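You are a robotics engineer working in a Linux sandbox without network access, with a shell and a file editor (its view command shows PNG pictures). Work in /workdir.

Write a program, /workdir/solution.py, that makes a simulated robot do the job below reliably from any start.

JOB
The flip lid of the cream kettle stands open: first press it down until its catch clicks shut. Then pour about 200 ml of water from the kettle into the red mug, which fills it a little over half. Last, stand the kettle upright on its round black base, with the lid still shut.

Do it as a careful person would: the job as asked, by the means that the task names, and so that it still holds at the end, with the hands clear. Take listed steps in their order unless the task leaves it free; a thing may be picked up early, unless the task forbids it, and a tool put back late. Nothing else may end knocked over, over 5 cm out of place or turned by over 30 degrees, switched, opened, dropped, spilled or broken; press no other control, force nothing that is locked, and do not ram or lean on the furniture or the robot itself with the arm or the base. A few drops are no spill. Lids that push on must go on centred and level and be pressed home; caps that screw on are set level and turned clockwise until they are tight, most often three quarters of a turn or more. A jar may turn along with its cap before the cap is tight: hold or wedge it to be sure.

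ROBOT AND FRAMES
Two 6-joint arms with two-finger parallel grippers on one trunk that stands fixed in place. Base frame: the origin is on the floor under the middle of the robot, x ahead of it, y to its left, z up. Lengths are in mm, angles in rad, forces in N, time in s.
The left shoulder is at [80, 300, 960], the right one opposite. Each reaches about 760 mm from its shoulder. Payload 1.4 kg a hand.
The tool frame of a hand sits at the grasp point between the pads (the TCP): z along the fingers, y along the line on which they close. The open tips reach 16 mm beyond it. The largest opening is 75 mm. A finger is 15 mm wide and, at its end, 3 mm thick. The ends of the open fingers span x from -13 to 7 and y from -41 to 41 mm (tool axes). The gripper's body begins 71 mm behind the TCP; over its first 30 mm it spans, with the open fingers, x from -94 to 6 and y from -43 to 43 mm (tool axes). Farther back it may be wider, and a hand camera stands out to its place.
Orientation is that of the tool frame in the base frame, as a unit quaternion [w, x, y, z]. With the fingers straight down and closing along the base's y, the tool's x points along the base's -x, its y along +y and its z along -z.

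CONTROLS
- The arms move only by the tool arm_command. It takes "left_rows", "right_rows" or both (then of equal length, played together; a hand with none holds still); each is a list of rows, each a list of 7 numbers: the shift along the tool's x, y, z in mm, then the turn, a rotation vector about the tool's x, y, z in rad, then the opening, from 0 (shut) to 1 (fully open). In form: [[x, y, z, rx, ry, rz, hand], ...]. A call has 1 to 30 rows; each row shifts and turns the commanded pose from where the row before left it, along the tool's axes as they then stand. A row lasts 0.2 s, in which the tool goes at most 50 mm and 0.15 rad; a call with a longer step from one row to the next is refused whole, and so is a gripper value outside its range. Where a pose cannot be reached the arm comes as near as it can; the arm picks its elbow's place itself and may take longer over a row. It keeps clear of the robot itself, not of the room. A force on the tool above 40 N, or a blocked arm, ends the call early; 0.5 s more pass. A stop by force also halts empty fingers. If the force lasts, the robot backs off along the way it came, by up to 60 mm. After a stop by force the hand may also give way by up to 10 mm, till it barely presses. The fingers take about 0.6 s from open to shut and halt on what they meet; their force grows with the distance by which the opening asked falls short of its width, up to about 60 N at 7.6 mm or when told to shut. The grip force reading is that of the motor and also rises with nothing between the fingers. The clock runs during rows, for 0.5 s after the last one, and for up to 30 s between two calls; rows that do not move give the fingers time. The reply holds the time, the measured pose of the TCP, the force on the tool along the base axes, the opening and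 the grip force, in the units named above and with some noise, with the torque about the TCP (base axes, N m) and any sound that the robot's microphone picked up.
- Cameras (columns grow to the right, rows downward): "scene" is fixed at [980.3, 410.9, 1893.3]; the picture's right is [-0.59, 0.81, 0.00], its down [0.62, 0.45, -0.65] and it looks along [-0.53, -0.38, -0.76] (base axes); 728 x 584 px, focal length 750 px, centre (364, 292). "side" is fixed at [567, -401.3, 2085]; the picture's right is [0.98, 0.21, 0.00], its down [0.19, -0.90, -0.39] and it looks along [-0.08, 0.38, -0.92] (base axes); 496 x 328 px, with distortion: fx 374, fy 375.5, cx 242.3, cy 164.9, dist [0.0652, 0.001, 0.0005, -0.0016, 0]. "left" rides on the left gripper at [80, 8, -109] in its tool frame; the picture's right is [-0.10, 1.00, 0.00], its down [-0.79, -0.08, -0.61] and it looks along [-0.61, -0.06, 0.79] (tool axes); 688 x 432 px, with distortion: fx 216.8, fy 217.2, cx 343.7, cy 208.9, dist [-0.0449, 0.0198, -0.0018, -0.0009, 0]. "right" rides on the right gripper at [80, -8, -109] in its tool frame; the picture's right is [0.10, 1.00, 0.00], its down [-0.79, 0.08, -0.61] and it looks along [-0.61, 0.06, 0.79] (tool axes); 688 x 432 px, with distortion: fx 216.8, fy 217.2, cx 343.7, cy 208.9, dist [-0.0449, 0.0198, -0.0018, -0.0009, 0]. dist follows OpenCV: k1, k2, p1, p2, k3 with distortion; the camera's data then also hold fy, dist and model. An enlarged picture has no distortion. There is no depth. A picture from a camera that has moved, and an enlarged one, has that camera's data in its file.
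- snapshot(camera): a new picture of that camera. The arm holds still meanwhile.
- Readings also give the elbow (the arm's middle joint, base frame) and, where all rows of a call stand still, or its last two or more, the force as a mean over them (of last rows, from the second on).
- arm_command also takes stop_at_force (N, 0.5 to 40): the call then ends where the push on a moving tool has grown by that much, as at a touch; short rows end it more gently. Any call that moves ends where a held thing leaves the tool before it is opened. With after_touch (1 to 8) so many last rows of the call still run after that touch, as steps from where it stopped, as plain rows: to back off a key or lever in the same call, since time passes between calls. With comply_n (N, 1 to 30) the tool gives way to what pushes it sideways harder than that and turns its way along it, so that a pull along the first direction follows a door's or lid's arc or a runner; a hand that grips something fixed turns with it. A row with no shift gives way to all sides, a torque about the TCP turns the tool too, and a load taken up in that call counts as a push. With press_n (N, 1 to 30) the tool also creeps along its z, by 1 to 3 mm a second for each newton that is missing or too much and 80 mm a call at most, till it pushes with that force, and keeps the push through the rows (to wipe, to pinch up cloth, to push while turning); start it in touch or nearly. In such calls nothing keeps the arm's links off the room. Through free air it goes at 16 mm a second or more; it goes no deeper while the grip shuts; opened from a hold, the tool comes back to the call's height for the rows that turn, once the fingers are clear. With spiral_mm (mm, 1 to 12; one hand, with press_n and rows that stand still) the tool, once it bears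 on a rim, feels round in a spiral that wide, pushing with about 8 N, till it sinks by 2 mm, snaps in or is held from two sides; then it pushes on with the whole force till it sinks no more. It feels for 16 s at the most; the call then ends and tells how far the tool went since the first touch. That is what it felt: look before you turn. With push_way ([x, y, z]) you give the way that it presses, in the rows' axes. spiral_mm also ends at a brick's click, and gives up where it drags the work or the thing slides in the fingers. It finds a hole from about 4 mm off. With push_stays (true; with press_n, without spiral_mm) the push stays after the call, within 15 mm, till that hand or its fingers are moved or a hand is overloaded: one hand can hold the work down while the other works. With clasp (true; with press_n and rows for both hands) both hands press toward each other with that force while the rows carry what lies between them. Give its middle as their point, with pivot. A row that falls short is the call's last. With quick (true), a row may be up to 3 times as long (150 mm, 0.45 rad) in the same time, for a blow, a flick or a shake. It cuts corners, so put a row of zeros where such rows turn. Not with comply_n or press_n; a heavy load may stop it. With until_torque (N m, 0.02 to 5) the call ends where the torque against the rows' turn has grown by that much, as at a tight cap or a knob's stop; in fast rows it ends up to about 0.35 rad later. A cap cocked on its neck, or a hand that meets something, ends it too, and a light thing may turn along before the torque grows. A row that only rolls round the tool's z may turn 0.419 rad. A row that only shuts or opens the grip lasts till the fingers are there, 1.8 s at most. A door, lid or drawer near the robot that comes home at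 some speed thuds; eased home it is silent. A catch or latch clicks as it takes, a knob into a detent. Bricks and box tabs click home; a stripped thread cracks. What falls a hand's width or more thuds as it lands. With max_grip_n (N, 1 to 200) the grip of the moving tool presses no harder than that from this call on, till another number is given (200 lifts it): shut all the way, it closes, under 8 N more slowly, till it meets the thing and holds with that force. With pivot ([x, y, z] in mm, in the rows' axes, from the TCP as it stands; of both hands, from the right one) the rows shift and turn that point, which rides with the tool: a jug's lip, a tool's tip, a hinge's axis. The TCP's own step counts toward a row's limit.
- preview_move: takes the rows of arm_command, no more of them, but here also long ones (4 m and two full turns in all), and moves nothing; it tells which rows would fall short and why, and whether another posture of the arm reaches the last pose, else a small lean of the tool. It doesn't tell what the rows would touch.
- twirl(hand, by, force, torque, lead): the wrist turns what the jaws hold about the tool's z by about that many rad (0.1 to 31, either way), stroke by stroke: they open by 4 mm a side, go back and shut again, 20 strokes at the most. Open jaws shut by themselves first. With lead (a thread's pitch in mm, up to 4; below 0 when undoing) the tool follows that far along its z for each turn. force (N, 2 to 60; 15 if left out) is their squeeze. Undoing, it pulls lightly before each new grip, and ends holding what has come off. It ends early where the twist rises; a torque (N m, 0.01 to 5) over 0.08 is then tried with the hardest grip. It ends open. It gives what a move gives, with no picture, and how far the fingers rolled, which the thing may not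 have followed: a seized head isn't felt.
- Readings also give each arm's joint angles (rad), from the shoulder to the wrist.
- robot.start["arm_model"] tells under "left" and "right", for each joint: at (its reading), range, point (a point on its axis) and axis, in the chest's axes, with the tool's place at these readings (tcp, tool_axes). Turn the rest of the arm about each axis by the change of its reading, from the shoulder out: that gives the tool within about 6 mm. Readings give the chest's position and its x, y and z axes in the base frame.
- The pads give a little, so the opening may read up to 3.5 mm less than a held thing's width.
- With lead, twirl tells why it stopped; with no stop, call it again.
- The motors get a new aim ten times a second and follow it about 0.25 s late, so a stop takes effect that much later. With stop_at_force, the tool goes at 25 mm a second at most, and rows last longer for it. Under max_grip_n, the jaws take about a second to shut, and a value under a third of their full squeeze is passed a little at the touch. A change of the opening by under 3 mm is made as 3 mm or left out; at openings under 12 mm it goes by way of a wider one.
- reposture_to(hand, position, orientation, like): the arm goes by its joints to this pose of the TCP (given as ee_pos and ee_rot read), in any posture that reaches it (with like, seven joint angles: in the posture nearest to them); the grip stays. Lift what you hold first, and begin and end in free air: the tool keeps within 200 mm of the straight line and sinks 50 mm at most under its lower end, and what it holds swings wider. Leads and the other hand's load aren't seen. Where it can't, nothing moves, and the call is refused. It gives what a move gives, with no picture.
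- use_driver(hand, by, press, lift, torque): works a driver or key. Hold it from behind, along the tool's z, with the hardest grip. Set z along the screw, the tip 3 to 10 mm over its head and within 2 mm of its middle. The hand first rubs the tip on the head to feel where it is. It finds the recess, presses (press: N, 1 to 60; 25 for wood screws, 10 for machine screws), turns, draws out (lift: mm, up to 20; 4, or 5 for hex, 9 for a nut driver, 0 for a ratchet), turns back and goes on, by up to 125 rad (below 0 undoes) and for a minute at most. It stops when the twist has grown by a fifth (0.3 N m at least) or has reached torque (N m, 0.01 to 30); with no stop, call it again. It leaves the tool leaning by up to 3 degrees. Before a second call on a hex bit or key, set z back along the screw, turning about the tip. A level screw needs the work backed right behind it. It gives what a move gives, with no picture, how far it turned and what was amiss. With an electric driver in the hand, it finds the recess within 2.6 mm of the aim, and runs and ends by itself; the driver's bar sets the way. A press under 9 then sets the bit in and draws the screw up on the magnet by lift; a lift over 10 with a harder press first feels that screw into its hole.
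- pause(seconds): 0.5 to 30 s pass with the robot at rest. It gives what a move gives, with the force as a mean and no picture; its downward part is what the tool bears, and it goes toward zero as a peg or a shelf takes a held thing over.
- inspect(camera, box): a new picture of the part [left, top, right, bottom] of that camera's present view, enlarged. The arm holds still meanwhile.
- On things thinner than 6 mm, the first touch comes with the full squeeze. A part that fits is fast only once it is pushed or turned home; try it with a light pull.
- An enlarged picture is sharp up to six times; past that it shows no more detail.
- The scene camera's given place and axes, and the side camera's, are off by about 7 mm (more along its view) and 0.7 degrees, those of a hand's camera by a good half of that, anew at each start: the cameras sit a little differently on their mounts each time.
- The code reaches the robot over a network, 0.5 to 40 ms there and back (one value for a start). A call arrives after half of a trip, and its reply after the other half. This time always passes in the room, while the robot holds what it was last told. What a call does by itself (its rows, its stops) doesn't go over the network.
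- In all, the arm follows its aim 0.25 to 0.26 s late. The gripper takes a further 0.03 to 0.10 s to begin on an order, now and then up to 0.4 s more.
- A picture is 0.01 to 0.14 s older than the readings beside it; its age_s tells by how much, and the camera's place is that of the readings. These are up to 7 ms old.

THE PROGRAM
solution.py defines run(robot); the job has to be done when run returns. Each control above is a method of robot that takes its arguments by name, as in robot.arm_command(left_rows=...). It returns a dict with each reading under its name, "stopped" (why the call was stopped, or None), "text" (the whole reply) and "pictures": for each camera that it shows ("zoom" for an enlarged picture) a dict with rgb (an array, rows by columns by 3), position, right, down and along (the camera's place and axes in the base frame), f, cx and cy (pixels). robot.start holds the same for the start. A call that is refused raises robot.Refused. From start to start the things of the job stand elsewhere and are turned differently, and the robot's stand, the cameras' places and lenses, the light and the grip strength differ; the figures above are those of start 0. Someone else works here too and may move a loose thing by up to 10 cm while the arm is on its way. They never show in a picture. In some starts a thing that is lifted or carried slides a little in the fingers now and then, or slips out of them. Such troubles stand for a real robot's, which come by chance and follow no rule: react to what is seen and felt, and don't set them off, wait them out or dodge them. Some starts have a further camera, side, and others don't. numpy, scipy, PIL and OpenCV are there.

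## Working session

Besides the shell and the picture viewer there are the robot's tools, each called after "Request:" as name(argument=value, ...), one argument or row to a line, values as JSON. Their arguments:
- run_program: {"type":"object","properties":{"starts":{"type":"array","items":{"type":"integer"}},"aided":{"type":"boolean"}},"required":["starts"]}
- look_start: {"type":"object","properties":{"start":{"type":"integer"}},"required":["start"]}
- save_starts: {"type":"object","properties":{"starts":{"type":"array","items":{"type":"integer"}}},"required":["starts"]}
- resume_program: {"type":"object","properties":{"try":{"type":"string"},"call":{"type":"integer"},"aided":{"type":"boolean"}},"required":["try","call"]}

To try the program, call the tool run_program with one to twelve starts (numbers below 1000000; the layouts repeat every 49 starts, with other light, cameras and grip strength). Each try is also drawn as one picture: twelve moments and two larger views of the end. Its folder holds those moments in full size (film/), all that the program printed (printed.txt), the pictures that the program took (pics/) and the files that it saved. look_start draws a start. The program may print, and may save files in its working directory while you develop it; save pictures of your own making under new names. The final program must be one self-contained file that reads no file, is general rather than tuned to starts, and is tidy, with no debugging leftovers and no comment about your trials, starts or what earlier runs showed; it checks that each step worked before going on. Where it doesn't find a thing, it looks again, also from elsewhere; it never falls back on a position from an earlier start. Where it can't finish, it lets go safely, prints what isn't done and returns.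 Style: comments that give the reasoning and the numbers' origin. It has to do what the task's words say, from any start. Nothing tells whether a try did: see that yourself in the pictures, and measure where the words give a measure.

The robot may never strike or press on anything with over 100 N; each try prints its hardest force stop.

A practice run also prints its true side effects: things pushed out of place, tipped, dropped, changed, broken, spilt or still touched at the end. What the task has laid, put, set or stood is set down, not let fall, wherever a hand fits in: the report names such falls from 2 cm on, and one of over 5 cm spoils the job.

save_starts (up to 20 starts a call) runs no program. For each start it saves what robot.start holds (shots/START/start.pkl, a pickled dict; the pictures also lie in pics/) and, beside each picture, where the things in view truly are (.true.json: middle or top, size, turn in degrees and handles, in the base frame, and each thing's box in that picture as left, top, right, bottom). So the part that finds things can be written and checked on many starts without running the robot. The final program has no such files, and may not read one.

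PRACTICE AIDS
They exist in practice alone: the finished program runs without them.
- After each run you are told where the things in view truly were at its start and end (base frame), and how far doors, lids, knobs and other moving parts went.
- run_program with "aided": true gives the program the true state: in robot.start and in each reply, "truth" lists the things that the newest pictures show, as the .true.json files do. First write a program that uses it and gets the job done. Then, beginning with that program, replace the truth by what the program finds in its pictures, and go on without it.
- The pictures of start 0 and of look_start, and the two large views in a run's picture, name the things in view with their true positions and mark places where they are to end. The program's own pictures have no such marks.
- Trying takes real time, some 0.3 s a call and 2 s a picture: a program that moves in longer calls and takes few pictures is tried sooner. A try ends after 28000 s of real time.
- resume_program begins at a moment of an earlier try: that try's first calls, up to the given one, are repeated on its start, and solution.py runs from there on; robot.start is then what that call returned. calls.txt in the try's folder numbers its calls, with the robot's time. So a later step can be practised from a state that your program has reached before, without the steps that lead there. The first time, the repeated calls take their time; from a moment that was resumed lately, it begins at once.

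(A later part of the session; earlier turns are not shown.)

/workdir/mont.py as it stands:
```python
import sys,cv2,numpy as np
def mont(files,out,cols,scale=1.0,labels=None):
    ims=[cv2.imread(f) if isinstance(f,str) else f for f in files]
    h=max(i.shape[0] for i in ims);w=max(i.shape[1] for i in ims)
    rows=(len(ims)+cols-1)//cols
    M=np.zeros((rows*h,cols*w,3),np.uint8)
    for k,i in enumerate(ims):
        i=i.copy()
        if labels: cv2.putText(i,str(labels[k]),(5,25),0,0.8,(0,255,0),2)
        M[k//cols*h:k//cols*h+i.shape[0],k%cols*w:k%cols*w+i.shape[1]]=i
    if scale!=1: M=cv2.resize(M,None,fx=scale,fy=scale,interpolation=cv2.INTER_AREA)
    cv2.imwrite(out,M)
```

View /workdir/v/m0.png

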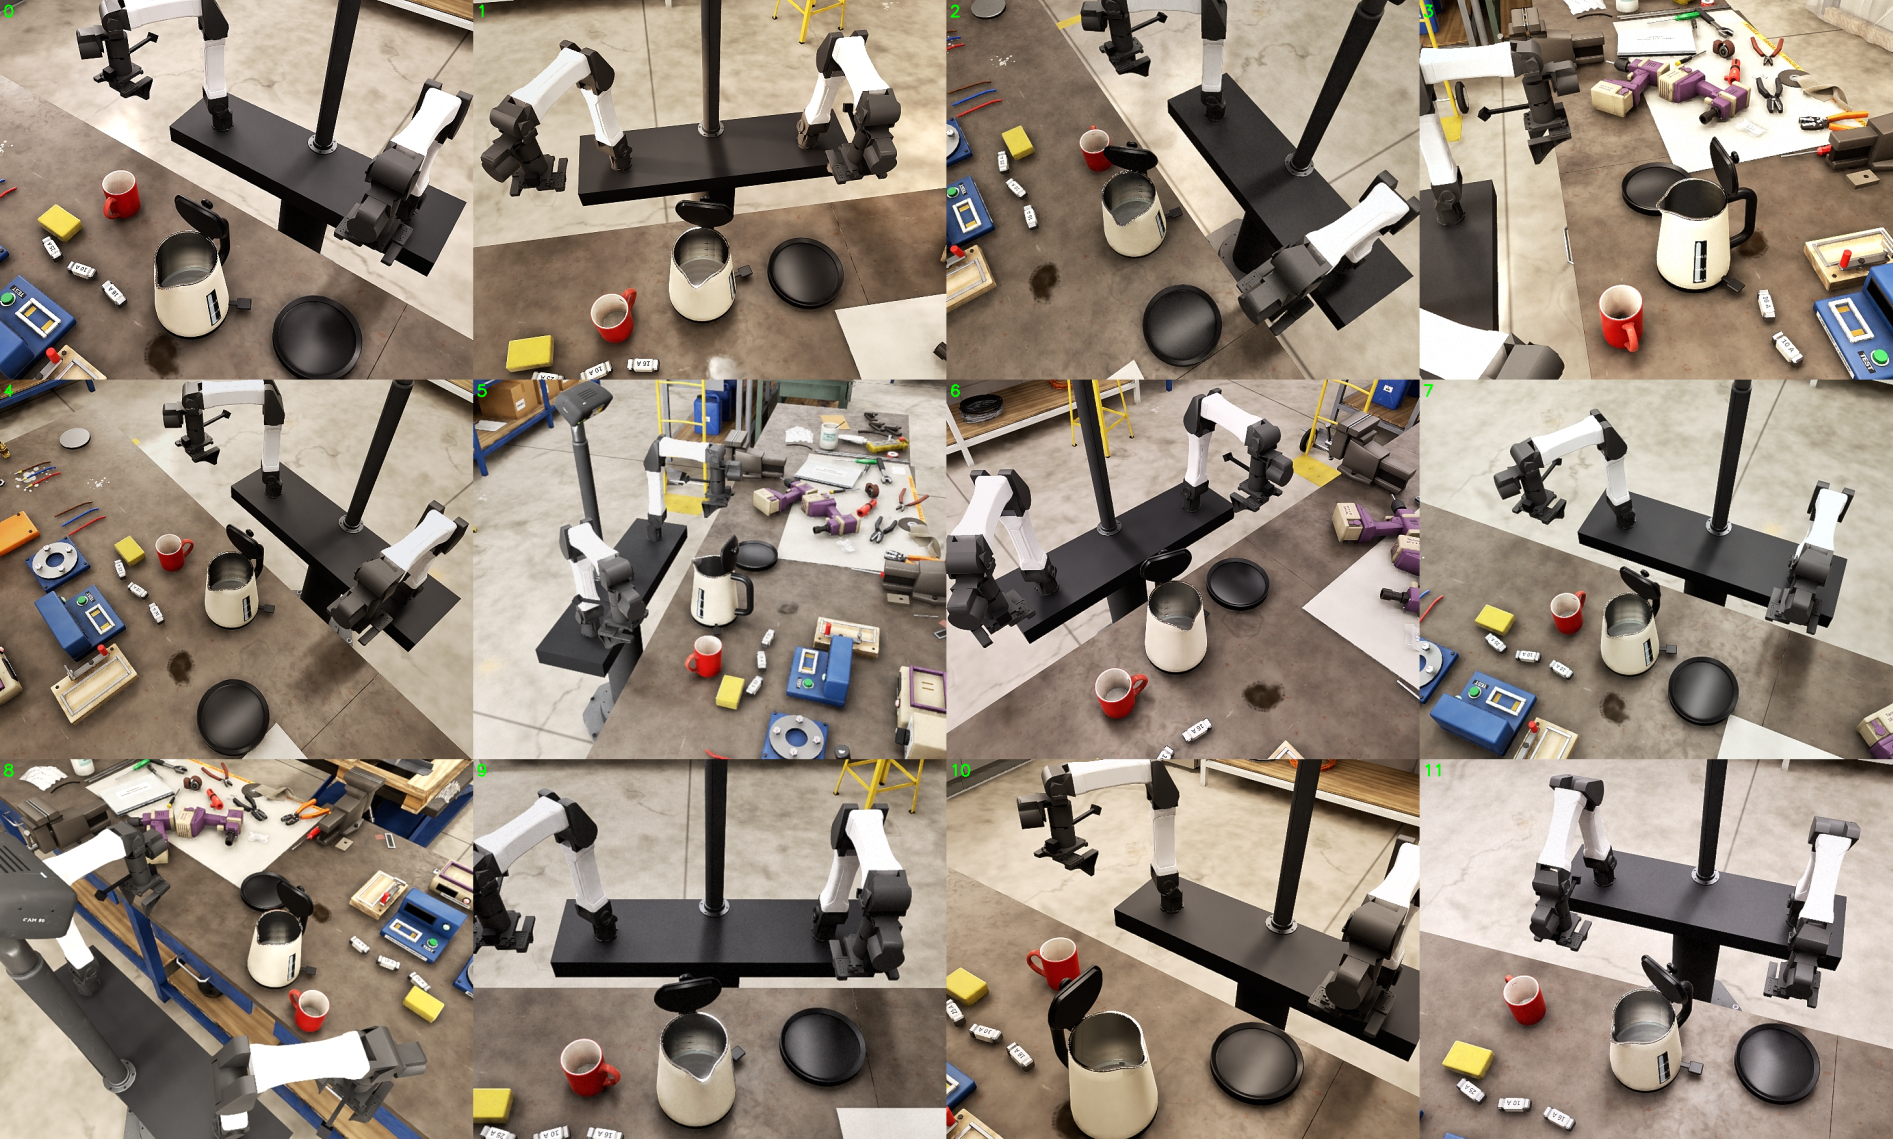

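View /workdir/v/m12.png

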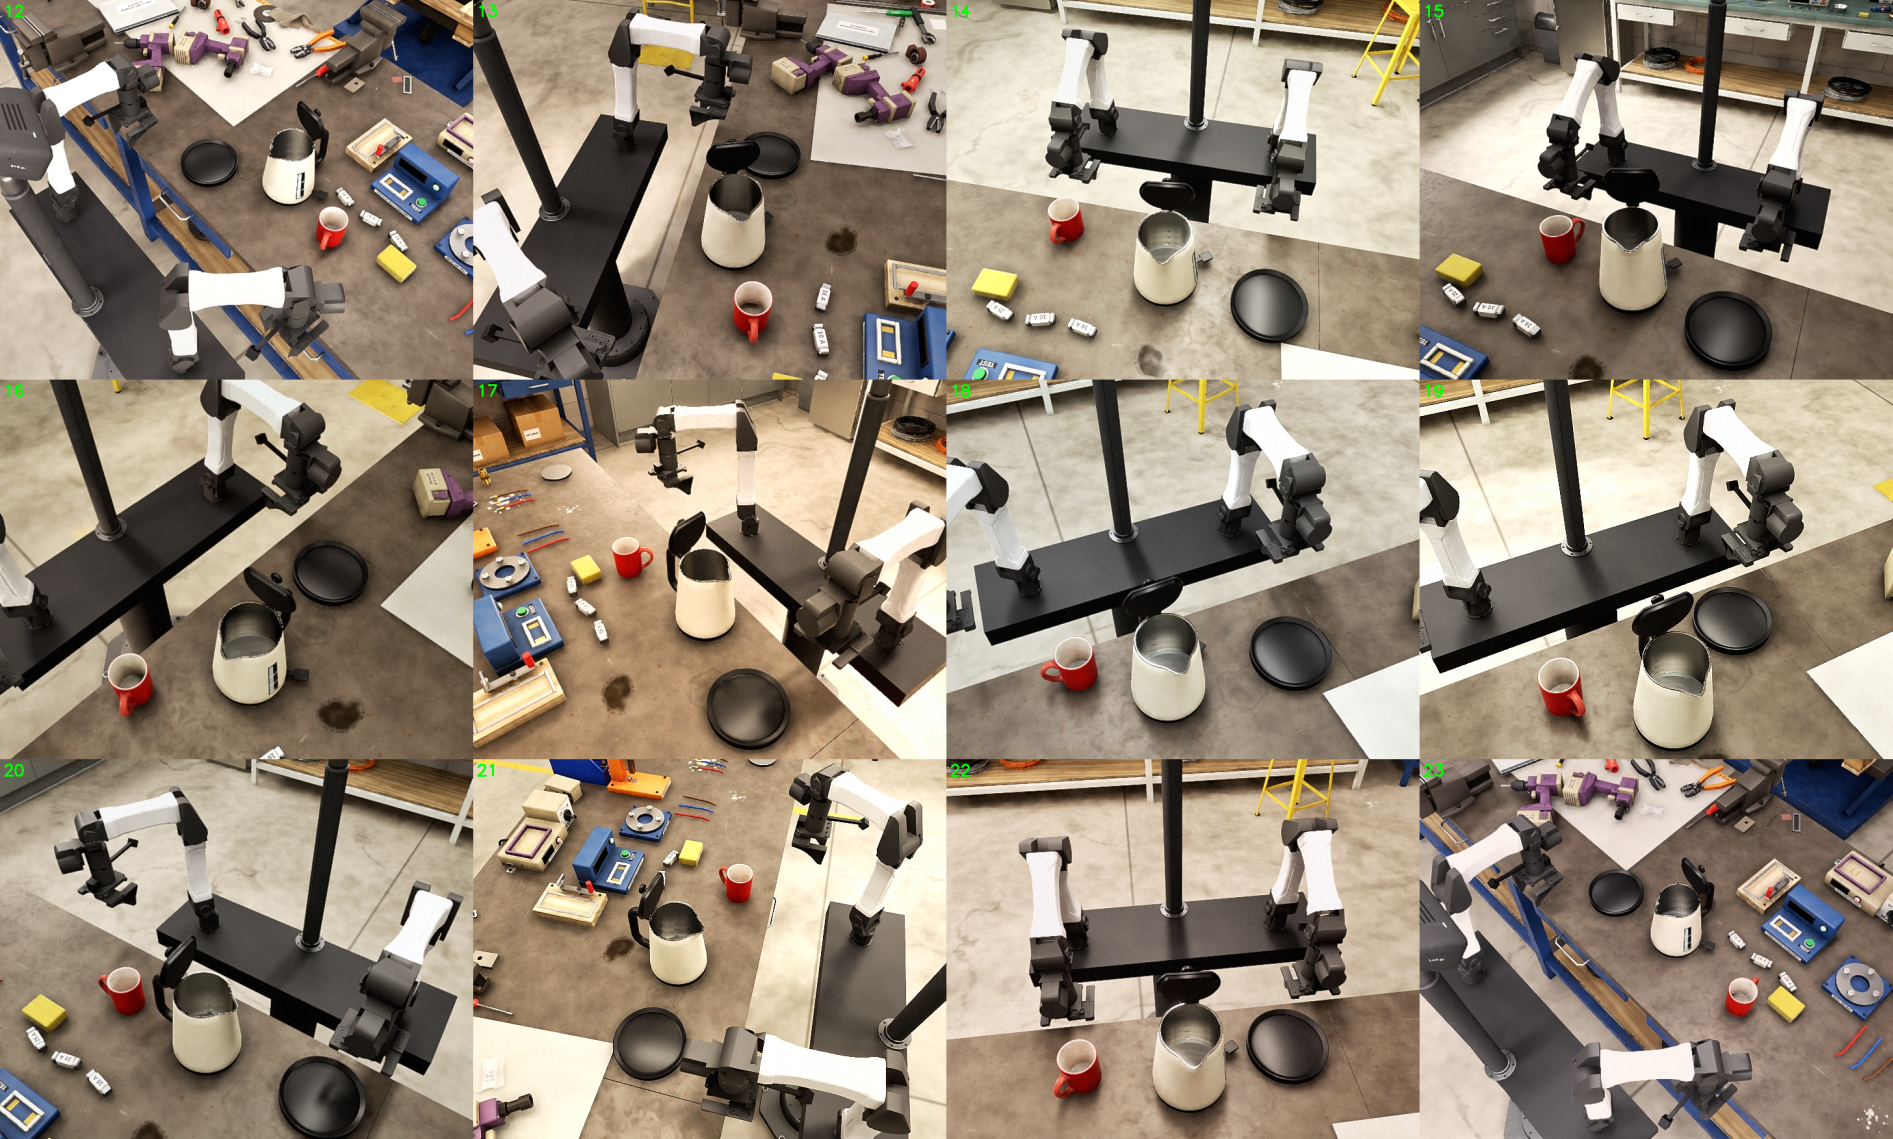

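View /workdir/v/m24.png

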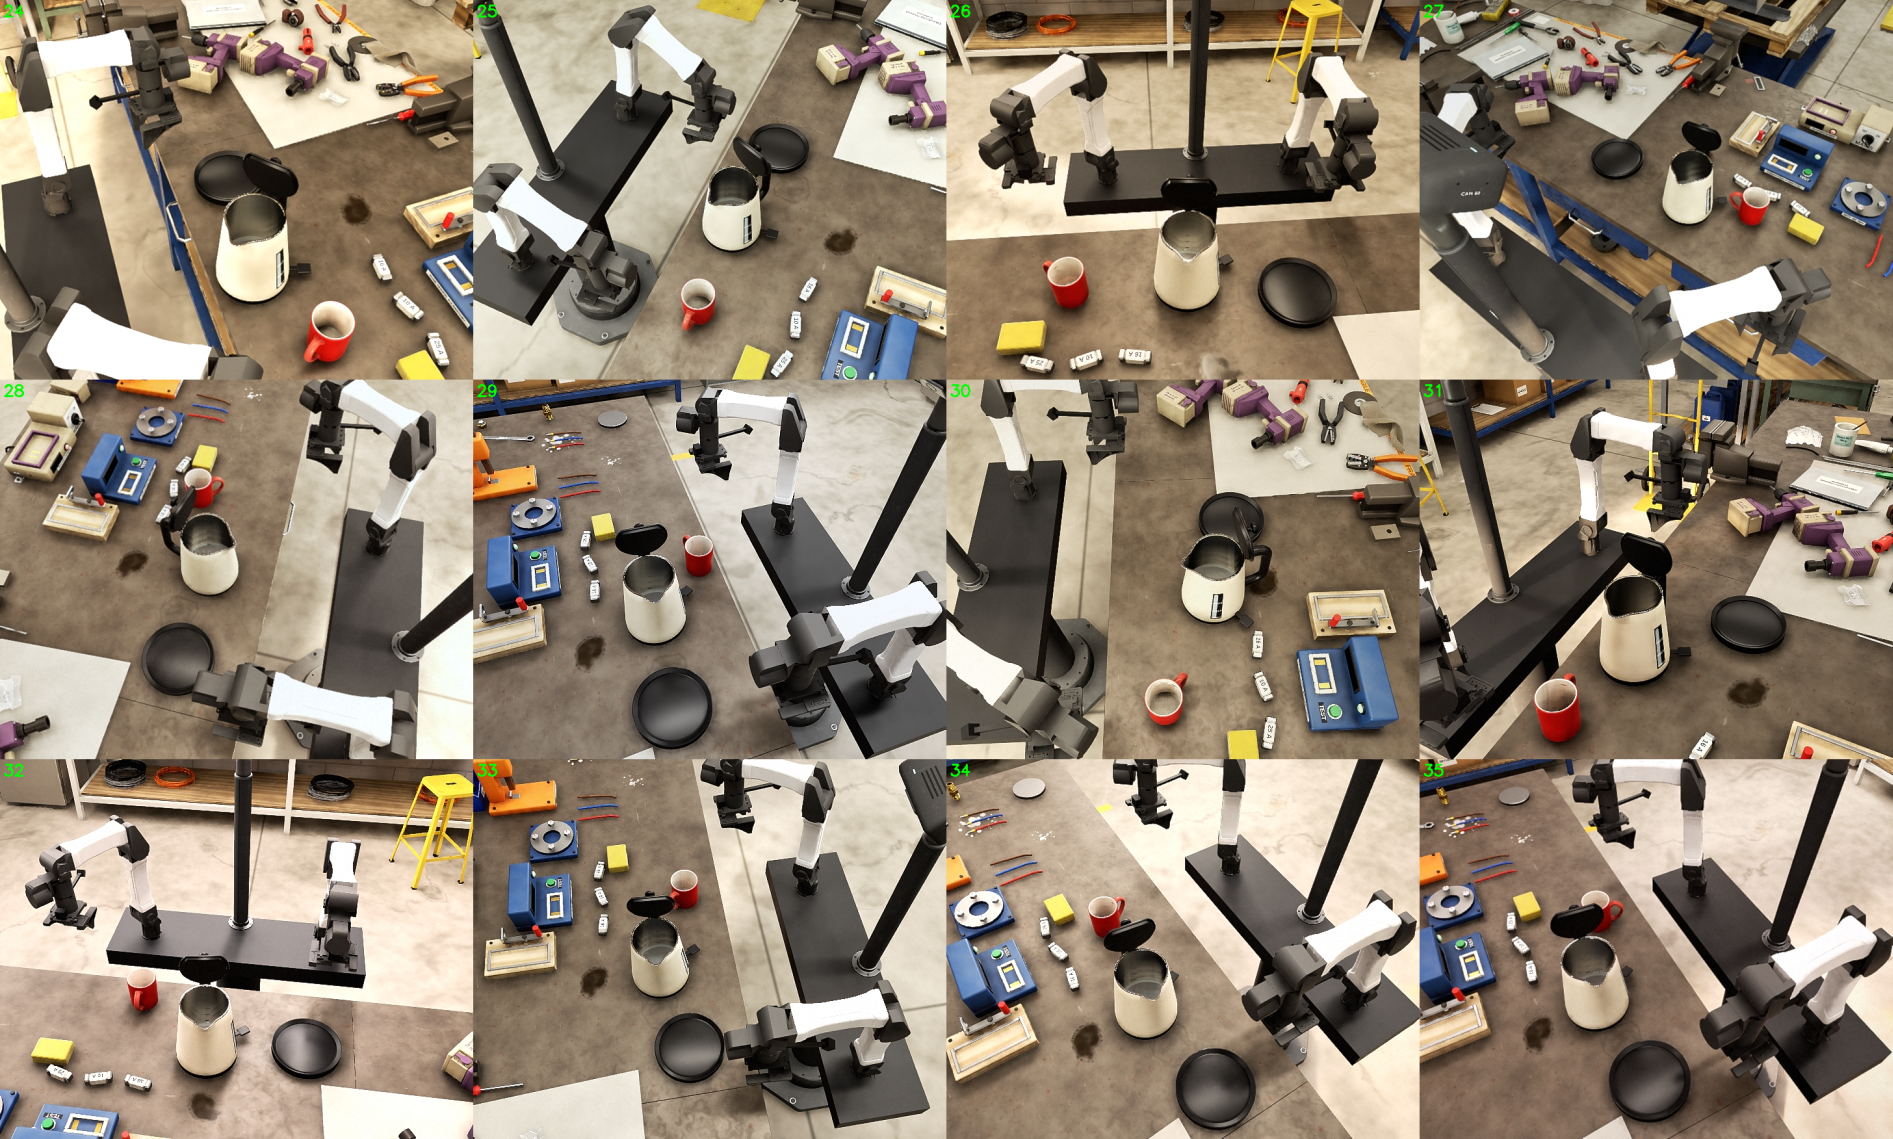

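```bash
cd /workdir; cat > solution.py <<'E'
import numpy as np, json, time
def run(robot):
    tr=robot.start['truth']
    print(json.dumps(tr))
    print([m for m in dir(robot) if not m.startswith('_')])
    th={t['name']:t for t in (tr['things'] if isinstance(tr,dict) else tr)}
    p=robot.start['pictures']['scene']
    def proj(P):
        d=np.array(P)-p['position']; z=d@p['along']
        return p['cx']+p['f']*(d@p['right'])/z,p['cy']+p['f']*(d@p['down'])/z, p['f']/z
    for n,dz,r in (('kettle',30,150),('mug',0,80),('kettle base',0,110)):
        u,v,s=proj(np.array(th[n]['centre'])+[0,0,dz])
        t=time.time()
        o=robot.inspect(camera='scene',box=[int(u-r*s),int(v-r*s),int(u+r*s),int(v+r*s)])
        print(time.time()-t,o['clock'] if 'clock' in o else None,{k:(v if k!='rgb' else v.shape) for k,v in o['pictures']['zoom'].items()})
    print(o['text'])
    o=robot.arm_command(left_rows=[[0,0,-20,0,0,0,1]]*5)
    print(o['text'],list(o),list(o['pictures']))
    o=robot.preview_move(left_rows=[[0,0,-20,0,0,0,1],[-900,0,0,0,0,0,1]])
    print(o)
E
```

```text
(no output)
```

Request:
run_program(
  starts=[3,17],
  aided=true,
)

```text
start 3: the program ran to its end; ended at 1 s after 5 calls; force stops 0; side effects: none; picture: runs/003_start3/film.png
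truly, at the start (base frame, mm): kettle lid middle [655.0, -59.0, 1186.0], turned to 81.8 degrees (shut 0.0, open 82.0); kettle middle [633.0, -61.0, 1028.0], turned 5.0 degrees; mug middle [426.0, -212.0, 977.0], turned -83.0 degrees; kettle base middle [585.0, 187.0, 942.0], turned 48.0 degrees; battery pack middle [542.0, 594.0, 966.0], turned 138.0 degrees; assembly bench third drawer middle [556.0, 200.0, 762.0], slid to 0.0 (shut 0.0, open 379.0); cordless drill pack right latch middle [575.0, 571.0, 1000.0], turned to -0.0 degrees (shut 0.0, open 8.0); bench sponge middle [650.0, -450.0, 945.0]; assembly bench fourth drawer middle [556.0, -400.0, 762.0], slid to 0.0 (shut 0.0, open 379.0)
truly, at the end (base frame, mm): kettle lid middle [655.0, -59.0, 1186.0], turned to 81.8 degrees (shut 0.0, open 82.0); kettle middle [633.0, -61.0, 1028.0], turned 5.0 degrees; mug middle [426.0, -212.0, 977.0], turned -83.0 degrees; kettle base middle [585.0, 187.0, 942.0], turned 48.0 degrees; battery pack middle [542.0, 594.0, 966.0], turned 138.0 degrees; assembly bench third drawer middle [556.0, 200.0, 762.0], slid to 0.0 (shut 0.0, open 379.0); cordless drill pack right latch middle [575.0, 571.0, 1000.0], turned to -0.0 degrees (shut 0.0, open 8.0); bench sponge middle [650.0, -450.0, 945.0]; assembly bench fourth drawer middle [556.0, -400.0, 762.0], slid to 0.0 (shut 0.0, open 379.0)
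truly, parts that move: kettle lid turns from 0 (shut) to 82 (open) degrees: 81.8 at the start, 81.8 to 81.8 on the way, 81.8 at the end; assembly bench third drawer slides from 0 (shut) to 379 (open) mm: 0 at the start, 0 to 0 on the way, 0 at the end; cordless drill pack right latch turns from 0 (shut) to 8 (open) degrees: -0 at the start, -0 to -0 on the way, -0 at the end; assembly bench fourth drawer slides from 0 (shut) to 379 (open) mm: 0 at the start, 0 to 0 on the way, 0 at the end
 'left_ee_pos', 'left_ee_rot', 'left_ft_force', 'left_moment', 'left_grip_width', 'left_grasp_force', 'left_joint angles', 'left_elbow', 'left hand out of reach, approached as far as the arm can', 'right_ee_pos', 'right_ee_rot', 'right_ft_force', 'right_moment', 'right_grip_width', 'right_grasp_force', 'right_joint angles', 'right_elbow', "left joints allow a turn about the tool's z of", 'chest position', 'chest axes', 'truth', 'pictures'] []
{'stopped': None, 'text': 'left hand would fall short: row 1, 2 (row 1: joint 4 at its end (1 is at the shoulder); short by 20.0 mm and 0.0 rad; no clear posture reaches the last pose from here)', 'left hand would fall short': 'row 1, 2 (row 1: joint 4 at its end (1 is at the shoulder); short by 20.0 mm and 0.0 rad; no clear posture reaches the last pose from here)', 'truth': [{'name': 'kettle lid', 'centre': [655.0, -59.0, 1186.0], 'handles': [[676.0, -58.0, 1206.0]], 'moves': 'turns', 'axis': [-0.08, 1.0, 0.0], 'pivot': [663.0, -59.0, 1129.0], 'now': 81.8, 'shut_open': [0.0, 82.0]}, {'name': 'kettle', 'centre': [633.0, -61.0, 1028.0], 'size': [219.0, 156.0, 196.0], 'yaw': 5.0, 'tilt': 0, 'foot_top_z': [930.0, 1126.0], 'handles': [[727.0, -54.0, 1043.0]]}, {'name': 'mug', 'centre': [426.0, -212.0, 977.0], 'size': [116.0, 78.0, 95.0], 'yaw': -83.0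, 'tilt': 0, 'foot_top_z': [930.0, 1025.0], 'handles': [[433.0, -265.0, 985.0]]}, {'name': 'kettle base', 'centre': [585.0, 187.0, 942.0], 'size': [179.0, 179.0, 23.0], 'yaw': 48.0, 'tilt': 1, 'foot_top_z': [930.0, 955.0]}, {'name': 'battery pack', 'centre': [542.0, 594.0, 966.0], 'size': [114.0, 72.0, 58.0], 'yaw': 138.0, 'tilt': 91, 'foot_top_z': [930.0, 1003.0]}, {'name': 'assembly bench third drawer', 'centre': [556.0, 200.0, 762.0], 'handles': [[339.0, 200.0, 782.0]], 'moves': 'slides', 'axis': [-1.0, 0.0, 0.0], 'now': 0.0, 'shut_open': [0.0, 379.0]}, {'name': 'cordless drill pack right latch', 'centre': [575.0, 571.0, 1000.0], 'handles': [[578.0, 575.0, 1002.0]], 'moves': 'turns', 'axis': [-0.74, 0.67, 0.0], 'pivot': [561.0, 555.0, 999.0], 'now': -0.0, 'shut_open': [0.0, 8.0]}, {'name': 'bench sponge', 'centre': [650.0, -450.0, 945.0], 'corners': [[679.0, -493.0, 947.0], [679.0, -407.0, 947.0], [621.0, -407.0, 947.0], [621.0, -493.0, 947.0]], 'top_z': 960.0}, {'name': 'assembly bench fourth drawer', 'centre': [556.0, -400.0, 762.0], 'handles': [[339.0, -400.0, 782.0]], 'moves': 'slides', 'axis': [-1.0, 0.0, 0.0], 'now': 0.0, 'shut_open': [0.0, 379.0]}], 'pictures': {}}

start 17: the program crashed; ended at 0 s after 3 calls; force stops 0; side effects: none; picture: runs/003_start17/film.png
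truly, at the start (base frame, mm): kettle lid middle [472.0, -54.0, 1186.0], turned to 81.8 degrees (shut 0.0, open 82.0); kettle middle [467.0, -33.0, 1028.0], turned -78.0 degrees; mug middle [524.0, -279.0, 977.0], turned 144.0 degrees; kettle base middle [533.0, 265.0, 941.0], turned 77.0 degrees; assembly bench third drawer middle [556.0, 300.0, 762.0], slid to 0.0 (shut 0.0, open 379.0); kettle switch middle [378.0, -76.0, 952.0], turned to 0.0 degrees (shut 0.0, open 14.0); bench sponge middle [650.0, -350.0, 945.0]; assembly bench fourth drawer middle [556.0, -300.0, 762.0], slid to 0.0 (shut 0.0, open 379.0)
truly, at the end (base frame, mm): kettle lid middle [472.0, -54.0, 1186.0], turned to 81.8 degrees (shut 0.0, open 82.0); kettle middle [467.0, -33.0, 1028.0], turned -78.0 degrees; mug middle [524.0, -279.0, 977.0], turned 144.0 degrees; kettle base middle [533.0, 265.0, 941.0], turned 77.0 degrees; assembly bench third drawer middle [556.0, 300.0, 762.0], slid to 0.0 (shut 0.0, open 379.0); kettle switch middle [378.0, -76.0, 952.0], turned to 0.0 degrees (shut 0.0, open 14.0); bench sponge middle [650.0, -350.0, 945.0]; assembly bench fourth drawer middle [556.0, -300.0, 762.0], slid to 0.0 (shut 0.0, open 379.0)
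truly, parts that move: kettle lid turns from 0 (shut) to 82 (open) degrees: 81.8 at the start, 81.8 to 81.8 on the way, 81.8 at the end; assembly bench third drawer slides from 0 (shut) to 379 (open) mm: 0 at the start, 0 to 0 on the way, 0 at the end; kettle switch turns from 0 (shut) to 14 (open) degrees: 0 at the start, 0 to 0 on the way, 0 at the end; assembly bench fourth drawer slides from 0 (shut) to 379 (open) mm: 0 at the start, 0 to 0 on the way, 0 at the end
_open": [0.0, 82.0]}, {"name": "kettle", "centre": [467.0, -33.0, 1028.0], "size": [219.0, 156.0, 196.0], "yaw": -78.0, "tilt": 0, "foot_top_z": [930.0, 1126.0], "handles": [[486.0, -124.0, 1043.0]]}, {"name": "mug", "centre": [524.0, -279.0, 977.0], "size": [116.0, 78.0, 95.0], "yaw": 144.0, "tilt": 0, "foot_top_z": [930.0, 1025.0], "handles": [[481.0, -247.0, 985.0]]}, {"name": "kettle base", "centre": [533.0, 265.0, 941.0], "size": [179.0, 179.0, 23.0], "yaw": 77.0, "tilt": 0, "foot_top_z": [930.0, 953.0]}, {"name": "assembly bench third drawer", "centre": [556.0, 300.0, 762.0], "handles": [[339.0, 300.0, 782.0]], "moves": "slides", "axis": [-1.0, 0.0, 0.0], "now": 0.0, "shut_open": [0.0, 379.0]}, {"name": "kettle switch", "centre": [378.0, -76.0, 952.0], "handles": [[374.0, -79.0, 956.0]], "moves": "turns", "axis": [0.66, -0.75, 0.0], "pivot": [407.0, -50.0, 952.0], "now": 0.0, "shut_open": [0.0, 14.0]}, {"name": "bench sponge", "centre": [650.0, -350.0, 945.0], "corners": [[679.0, -393.0, 947.0], [679.0, -307.0, 947.0], [621.0, -307.0, 947.0], [621.0, -393.0, 947.0]], "top_z": 960.0}, {"name": "assembly bench fourth drawer", "centre": [556.0, -300.0, 762.0], "handles": [[339.0, -300.0, 782.0]], "moves": "slides", "axis": [-1.0, 0.0, 0.0], "now": 0.0, "shut_open": [0.0, 379.0]}]
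['Refused', 'start']
0.7002139091491699 None {'position': array([ 849.4,  568.9, 1750.3]), 'right': array([-0.816 ,  0.5781,  0.    ]), 'down': array([ 0.3889,  0.5489, -0.7399]), 'along': array([-0.4278, -0.6038, -0.6727]), 'f': 1933.2, 'cx': 434.3, 'cy': 228.0, 'age_s': 0.048, 'rgb': (584, 728, 3)}
0.5941214561462402 None {'position': array([ 849.4,  568.9, 1750.3]), 'right': array([-0.816 ,  0.5781,  0.    ]), 'down': array([ 0.3889,  0.5489, -0.7399]), 'along': array([-0.4278, -0.6038, -0.6727]), 'f': 4303.7, 'cx': 1191.3, 'cy': 368.5, 'age_s': 0.088, 'rgb': (584, 728, 3)}
Traceback (most recent call last):
  File "solution.py", line 14, in run
    o=robot.inspect(camera='scene',box=[int(u-r*s),int(v-r*s),int(u+r*s),int(v+r*s)])
Refused: 592 is not a number from 0 to 584
```

```bash
cd /workdir; ls runs/003_start3 runs/003_start3/pics; cat runs/003_start3/calls.txt | cut -c1-300; grep -v '^\[{' runs/003_start3/printed.txt | cut -c1-400; python3 -c "
from mont import *
import glob
mont(sorted(glob.glob('runs/003_start3/pics/*zoom.png'))+sorted(glob.glob('runs/003_start17/pics/*zoom.png'))[:1],'v/a.png',2)"
```

```text
runs/003_start3:
calls.txt
film
film.png
pics
printed.txt
solution.py

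runs/003_start3/pics:
000_left.json
000_left.png
000_right.json
000_right.png
000_scene.json
000_scene.png
000_side.json
000_side.png
001_zoom.json
001_zoom.png
002_zoom.json
002_zoom.png
003_zoom.json
003_zoom.png
1 0.1 s inspect
2 0.1 s inspect
3 0.1 s inspect
4 0.8 s arm_command
5 0.8 s preview_move
['Refused', 'start']
0.6932613849639893 None {'position': array([ 364. , -771.6, 1806.1]), 'right': array([ 0.9727, -0.2321,  0.    ]), 'down': array([-0.1514, -0.6345, -0.7579]), 'along': array([ 0.1759,  0.7372, -0.6524]), 'f': 2064.0, 'cx': 177.5, 'cy': 146.6, 'age_s': 0.09, 'rgb': (584, 728, 3)}
0.5228450298309326 None {'position': array([ 364. , -771.6, 1806.1]), 'right': array([ 0.9727, -0.2321,  0.    ]), 'down': array([-0.1514, -0.6345, -0.7579]), 'along': array([ 0.1759,  0.7372, -0.6524]), 'f': 3522.7, 'cx': 620.9, 'cy': -671.8, 'age_s': 0.043, 'rgb': (584, 728, 3)}
0.5455491542816162 None {'position': array([ 364. , -771.6, 1806.1]), 'right': array([ 0.9727, -0.2321,  0.    ]), 'down': array([-0.1514, -0.6345, -0.7579]), 'along': array([ 0.1759,  0.7372, -0.6524]), 'f': 3470.5, 'cx': 387.8, 'cy': 259.6, 'age_s': 0.073, 'rgb': (584, 728, 3)}
4.33 times; it has an f, cx and cy of its own
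clock: 0.8
left_ee_pos: [302.8, 300.5, 1032.6]
left_ee_rot: [-0.008, -0.001, 1.0, -0.003]
left_ft_force: [-0.8, 0.5, 0.0]
left_moment: [0.01, 0.0, -0.03]
left_grip_width: 75.1
left_grasp_force: 0.1
left_joint angles: [-0.007, 0.087, 0.0, 1.527, 1.541, 1.564, -0.003]
left_elbow: [103.0, 300.1, 1223.1]
left hand out of reach, approached as far as the arm can: row 1 (row 1: joint 4 at its end (1 is at the shoulder); short by 20.0 mm and 0.0 rad)
right_ee_pos: [236.4, -463.9, 1034.8]
right_ee_rot: [-0.001, 0.003, 1.0, -0.007]
right_ft_force: [0.3, 0.2, -0.2]
right_moment: [0.02, 0.01, -0.03]
right_grip_width: 75.1
right_grasp_force: 0.1
right_joint angles: [-0.632, 0.023, 0.0, 1.585, 1.527, 1.585, -0.625]
right_elbow: [81.1, -315.0, 1224.2]
left joints allow a turn about the tool's z of: [0.0, 0.0]
chest position: [-0.2, -0.0, 960.1]
chest axes: [[1.0, 0.0, 0.0], [0.0, 1.0, 0.0], [0.0, 0.0, 1.0]] ['stopped', 'text', 'clock', 'left_ee_pos', 'left_ee_rot', 'left_ft_force', 'left_moment', 'left_grip_width', 'left_grasp_force', 'left_joint angles', 'left_elbow', 'left hand out of reach, approached as far as the arm can', 'right_ee_pos', 'right_ee_rot', 'right_ft_force', 'right_moment', 'right_grip_width', 'right_grasp_force', 'rig
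{'stopped': None, 'text': 'left hand would fall short: row 1, 2 (row 1: joint 4 at its end (1 is at the shoulder); short by 20.0 mm and 0.0 rad; no clear posture reaches the last pose from here)', 'left hand would fall short': 'row 1, 2 (row 1: joint 4 at its end (1 is at the shoulder); short by 20.0 mm and 0.0 rad; no clear posture reaches the last pose from here)', 'truth': [{'name': 'kettle lid
```

View /workdir/v/a.png

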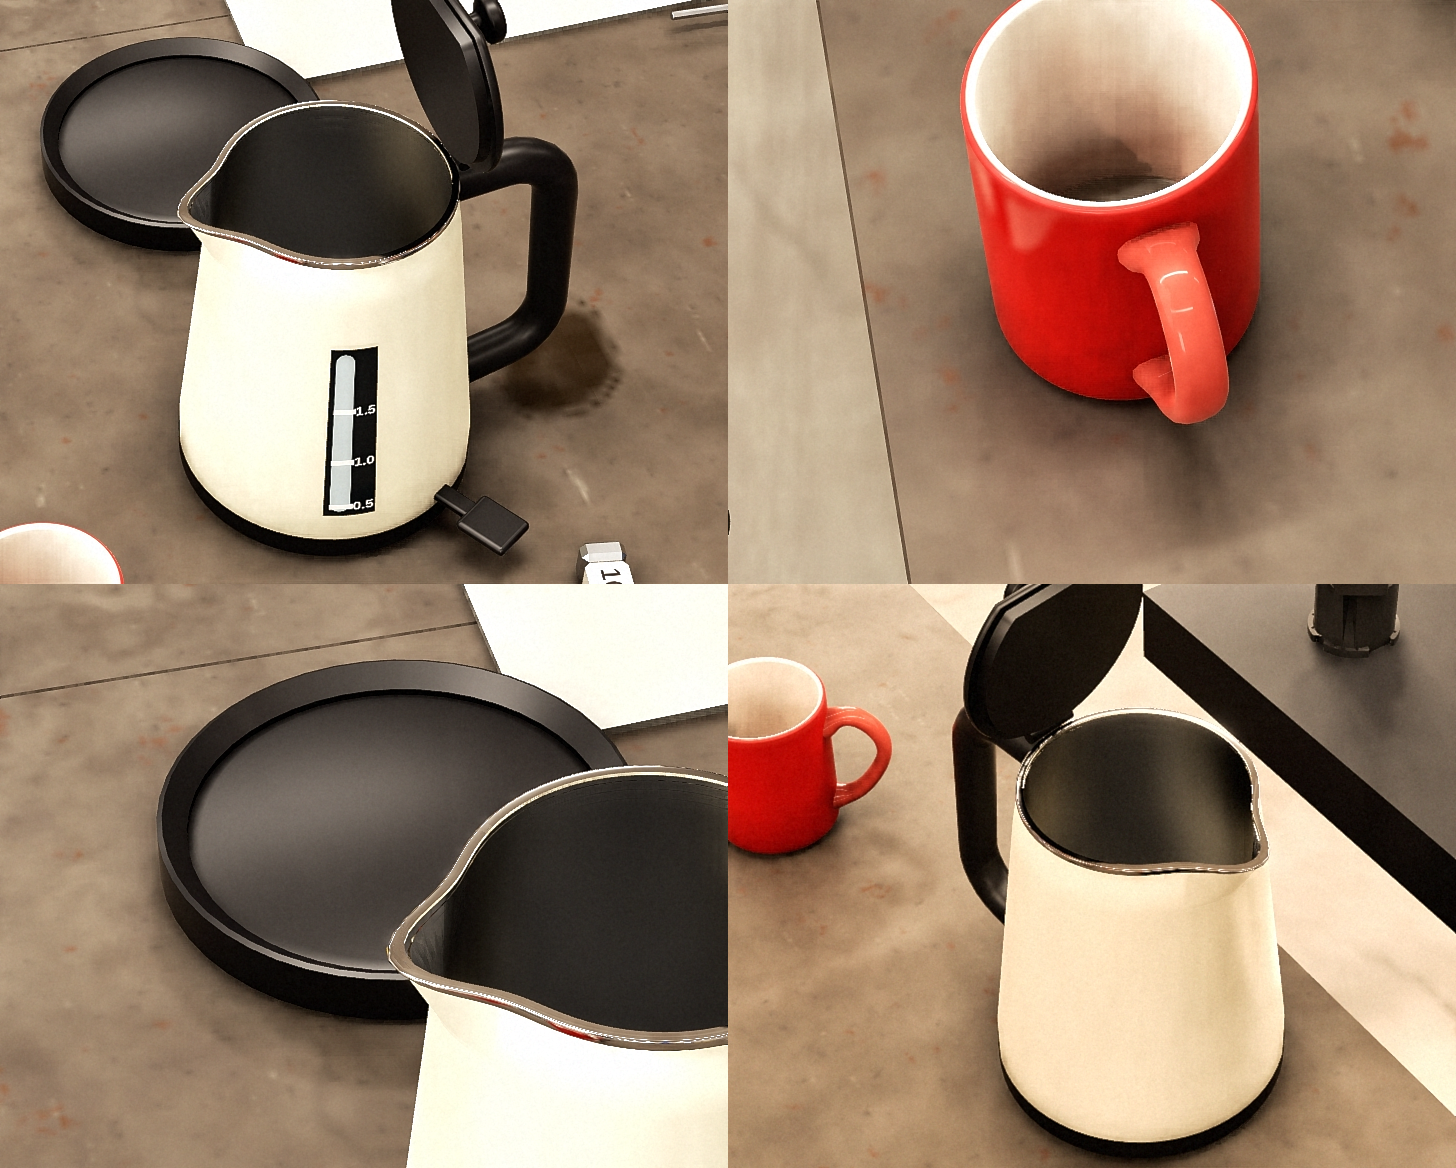

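```bash
mkdir -p /workdir/dev; cd /workdir; cat > dev/lib0.py <<'E'
import numpy as np, json, time, pickle
from scipy.spatial.transform import Rotation as Rot
np.set_printoptions(precision=2,suppress=True,linewidth=200)
D=np.pi/180
def rv(v): return Rot.from_rotvec(v).as_matrix()
def Rx(a): return rv([a,0,0])
def Ry(a): return rv([0,a,0])
def Rz(a): return rv([0,0,a])
def pose(R=np.eye(3),p=(0,0,0)):
    T=np.eye(4);T[:3,:3]=R;T[:3,3]=p;return T
def inv(T): return pose(T[:3,:3].T,-T[:3,:3].T@T[:3,3])
def logr(R): return Rot.from_matrix(R).as_rotvec()
def app(T,P): return np.asarray(P)@T[:3,:3].T+T[:3,3]
FWD=np.array([[0,0,1.],[0,1,0],[-1,0,0]])
def aim(az,pitch,roll=0): return Rz(az)@Ry(pitch)@Rx(roll)@FWD
HUB={'left':np.array([60.,300,960]),'right':np.array([60.,-300,960])}
LO=np.array([-2.5,-1.536,0.3,-1.536,-1.536,-2.059]);HI=np.array([2.5,2.059,3.054,1.536,1.536,2.059])
def fk(h,q,pts=False):
    R=Rz(q[0]);s=HUB[h]+R@[20,0,0]
    e=s+R@Ry(q[1])@[0,0,264]
    R3=R@Ry(q[1]+q[2]-np.pi/2);w=e+R3@[245,0,60]
    R4=R3@Ry(q[3]);W=w+R4@[73.9,0,0]
    Rt=R4@Rz(q[4])@Rx(q[5])@FWD
    T=pose(Rt,W+Rt@[43.7,0,166.5])
    return (T,[s,e,w,W]) if pts else T
def ik(h,T):
    R=T[:3,:3];W=T[:3,3]-R@[43.7,0,166.5]-HUB[h]
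    a=np.arctan2(W[1],W[0]);Ra=Rz(-a);W=Ra@W;z=Ra@R[:,2]
    p=np.arctan2(-z[2],z[0]);q5=np.arcsin(np.clip(z[1],-1,1))
    M=(Ry(p)@Rz(q5)).T@Ra@R@FWD.T;q6=np.arctan2(M[2,1],M[1,1])
    x,y=W[0]-20-73.9*np.cos(p),W[2]+73.9*np.sin(p)
    L1,L2=264,np.hypot(245,60);d=np.hypot(x,y)
    c=(d*d-L1*L1-L2*L2)/(2*L1*L2)
    if abs(c)>1: return None
    b=np.arccos(c);q2=np.arctan2(x,y)-np.arctan2(L2*np.sin(b),L1+L2*np.cos(b));q3=b+np.arctan2(60,245)
    return np.array([a,q2,q3,p-(q2+q3-np.pi/2),q5,q6])
def margin(q): return -9 if q is None else min((q-LO).min(),(HI-q).min())
def readpose(o,h):
    w,x,y,z=o[h+'_ee_rot'];return pose(Rot.from_quat([x,y,z,w]).as_matrix(),o[h+'_ee_pos'])
def readq(o,h):
    j=o[h+'_joint angles'];s=1 if h=='left' else -1
    return np.array([-s*j[0],j[1],j[3],j[4],-s*(np.pi/2-j[5]),-s*j[6]])
def diff(A,B):
    return np.r_[B[:3,3]-A[:3,3],logr(B[:3,:3]@A[:3,:3].T)/D]
def line(A,B,mm=30,rad=0.1):
    r=logr(A[:3,:3].T@B[:3,:3]);n=max(1,int(np.ceil(max(np.linalg.norm(B[:3,3]-A[:3,3])/mm,np.linalg.norm(r)/rad))))
    return [pose(A[:3,:3]@rv(r*k/n),A[:3,3]+(B[:3,3]-A[:3,3])*k/n) for k in range(1,n+1)]
def truth(o):
    return {t['name']:t for t in o['truth']}
def kettle_true(o):
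    th=truth(o);k=th['kettle'];l=th.get('kettle lid')
    A=[[31.5,0,98],[125.5,0,113]];B=[k['centre'],k['handles'][0]]
    if l:
        A+=[[61.5,0,199],[31.5,0,98]];B+=[l['pivot'],k['centre']]
    A=np.array(A,float);B=np.array(B,float);a=A-A.mean(0);b=B-B.mean(0)
    if l: a=np.vstack([a,[0,100,0]]);b=np.vstack([b,100*np.array(l['axis'])])
    else: a=np.vstack([a,[0,0,100]]);b=np.vstack([b,[0,0,100]])
    R=Rot.align_vectors(b,a)[0].as_matrix()
    return pose(R,B.mean(0)-R@A.mean(0))
def kdesc(K):
    R=K[:3,:3];yaw=np.arctan2(-R[0,1],R[1,1]);M=Rz(-yaw)@R
    return 'K %s yaw %.1f pour %.1f side %.1f'%(K[:3,3].round(0),yaw/D,np.arctan2(-M[0,2],M[0,0])/D,np.arcsin(R[2,1])/D)
class Bot:
    def __init__(s,robot):
        s.r=robot;s.o=robot.start;s.cmd={h:readpose(s.o,h) for h in HUB};s.grip={h:1.0 for h in HUB}
        for h in HUB:
            if s.o[h+'_grip_width']<45: s.grip[h]=0.0
    def T(s,h): return readpose(s.o,h)
    def path(s,h,Ts,grip=None,**kw):
        if grip is not None: s.grip[h]=grip
        for i in range(0,len(Ts),30):
            rows=[]
            for T in Ts[i:i+30]:
                d=inv(s.cmd[h])@T;rows.append([float(v) for v in np.r_[d[:3,3],logr(d[:3,:3]),s.grip[h]]]);s.cmd[h]=T
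            s.o=s.r.arm_command(**{h+'_rows':rows},**kw)
            ex=[l for l in s.o['text'].split('\n') if not any(l.startswith(p) for p in('clock','left_','right_','chest','left joints','right joints'))]
            if ex or s.o['stopped']: print('  !!',s.o['stopped'],ex)
            if s.o['stopped']: s.cmd[h]=s.T(h);break
        return s.o
    def lin(s,h,T,mm=30,rad=0.1,**kw): return s.path(h,line(s.cmd[h],T,mm,rad),**kw)
    def joint(s,h,T,**kw):
        q0=ik(h,s.cmd[h]);q1=ik(h,T)
        if margin(q1)<0: print('  !! unreachable',q1)
        n=1
        while True:
            Ts=[fk(h,q0+(q1-q0)*k/n) for k in range(n+1)]
            if all(len(line(a,b,40,0.13))==1 for a,b in zip(Ts,Ts[1:])):break
            n+=1
        return s.path(h,Ts[1:],**kw)
    def show(s,h,tag=''):
        o=s.o;print(tag,'t',o['clock'],'err',diff(s.cmd[h],s.T(h)).round(1),'F',o[h+'_ft_force'],'M',o[h+'_moment'],'w',o[h+'_grip_width'],o[h+'_grasp_force'])
    def zoom(s,cam,P,r):
        p=s.r.snapshot(camera=cam)['pictures'][cam] if cam in HUB or cam not in s.r.start['pictures'] else s.r.start['pictures'][cam]
        d=np.array(P)-p['position'];z=d@p['along'];u,v,k=p['cx']+p['f']*(d@p['right'])/z,p['cy']+p['f']*(d@p['down'])/z,p['f']/z
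        H,W=p['rgb'].shape[:2]
        return s.r.inspect(camera=cam,box=[int(np.clip(u-r*k,0,W-9)),int(np.clip(v-r*k,0,H-9)),int(np.clip(u+r*k,9,W)),int(np.clip(v+r*k,9,H))])
E
cat > dev/e1.py <<'E'
def run(robot):
    b=Bot(robot);h='left'
    K=kettle_true(b.o);print(kdesc(K))
    for hh in HUB: print(ik(hh,b.T(hh)),readq(b.o,hh))
    yaw=np.arctan2(K[1,0],K[0,0])
    b.joint(h,pose(aim(0,30*D),[420,250,1250]));b.show(h,'up')
    print(ik(h,b.T(h)),readq(b.o,h))
    for i in range(3):
        b.path(h,[b.cmd[h]]*2);b.show(h,'still')
    for i in range(6):
        b.lin(h,pose(p=[0,0,2])@b.cmd[h]);b.show(h,'up2')
    for i in range(6):
        b.lin(h,pose(p=[0,2,0])@b.cmd[h]);b.show(h,'y2')
    G=K@pose(aim(-90*D,15*D),[125.5,0,113])
    for back in (170,100):
        T=G@pose(p=[0,0,-back]);print(ik(h,T))
        b.joint(h,T);b.show(h,'pre');print(ik(h,b.T(h)),readq(b.o,h))
        o=robot.snapshot(camera='left');print(o['text'])
        robot.snapshot(camera='scene')
    robot.inspect(camera='left',box=[200,50,560,330])
    robot.snapshot(camera='side')
E
cat dev/lib0.py dev/e1.py > solution.py
```

```text
(no output)
```

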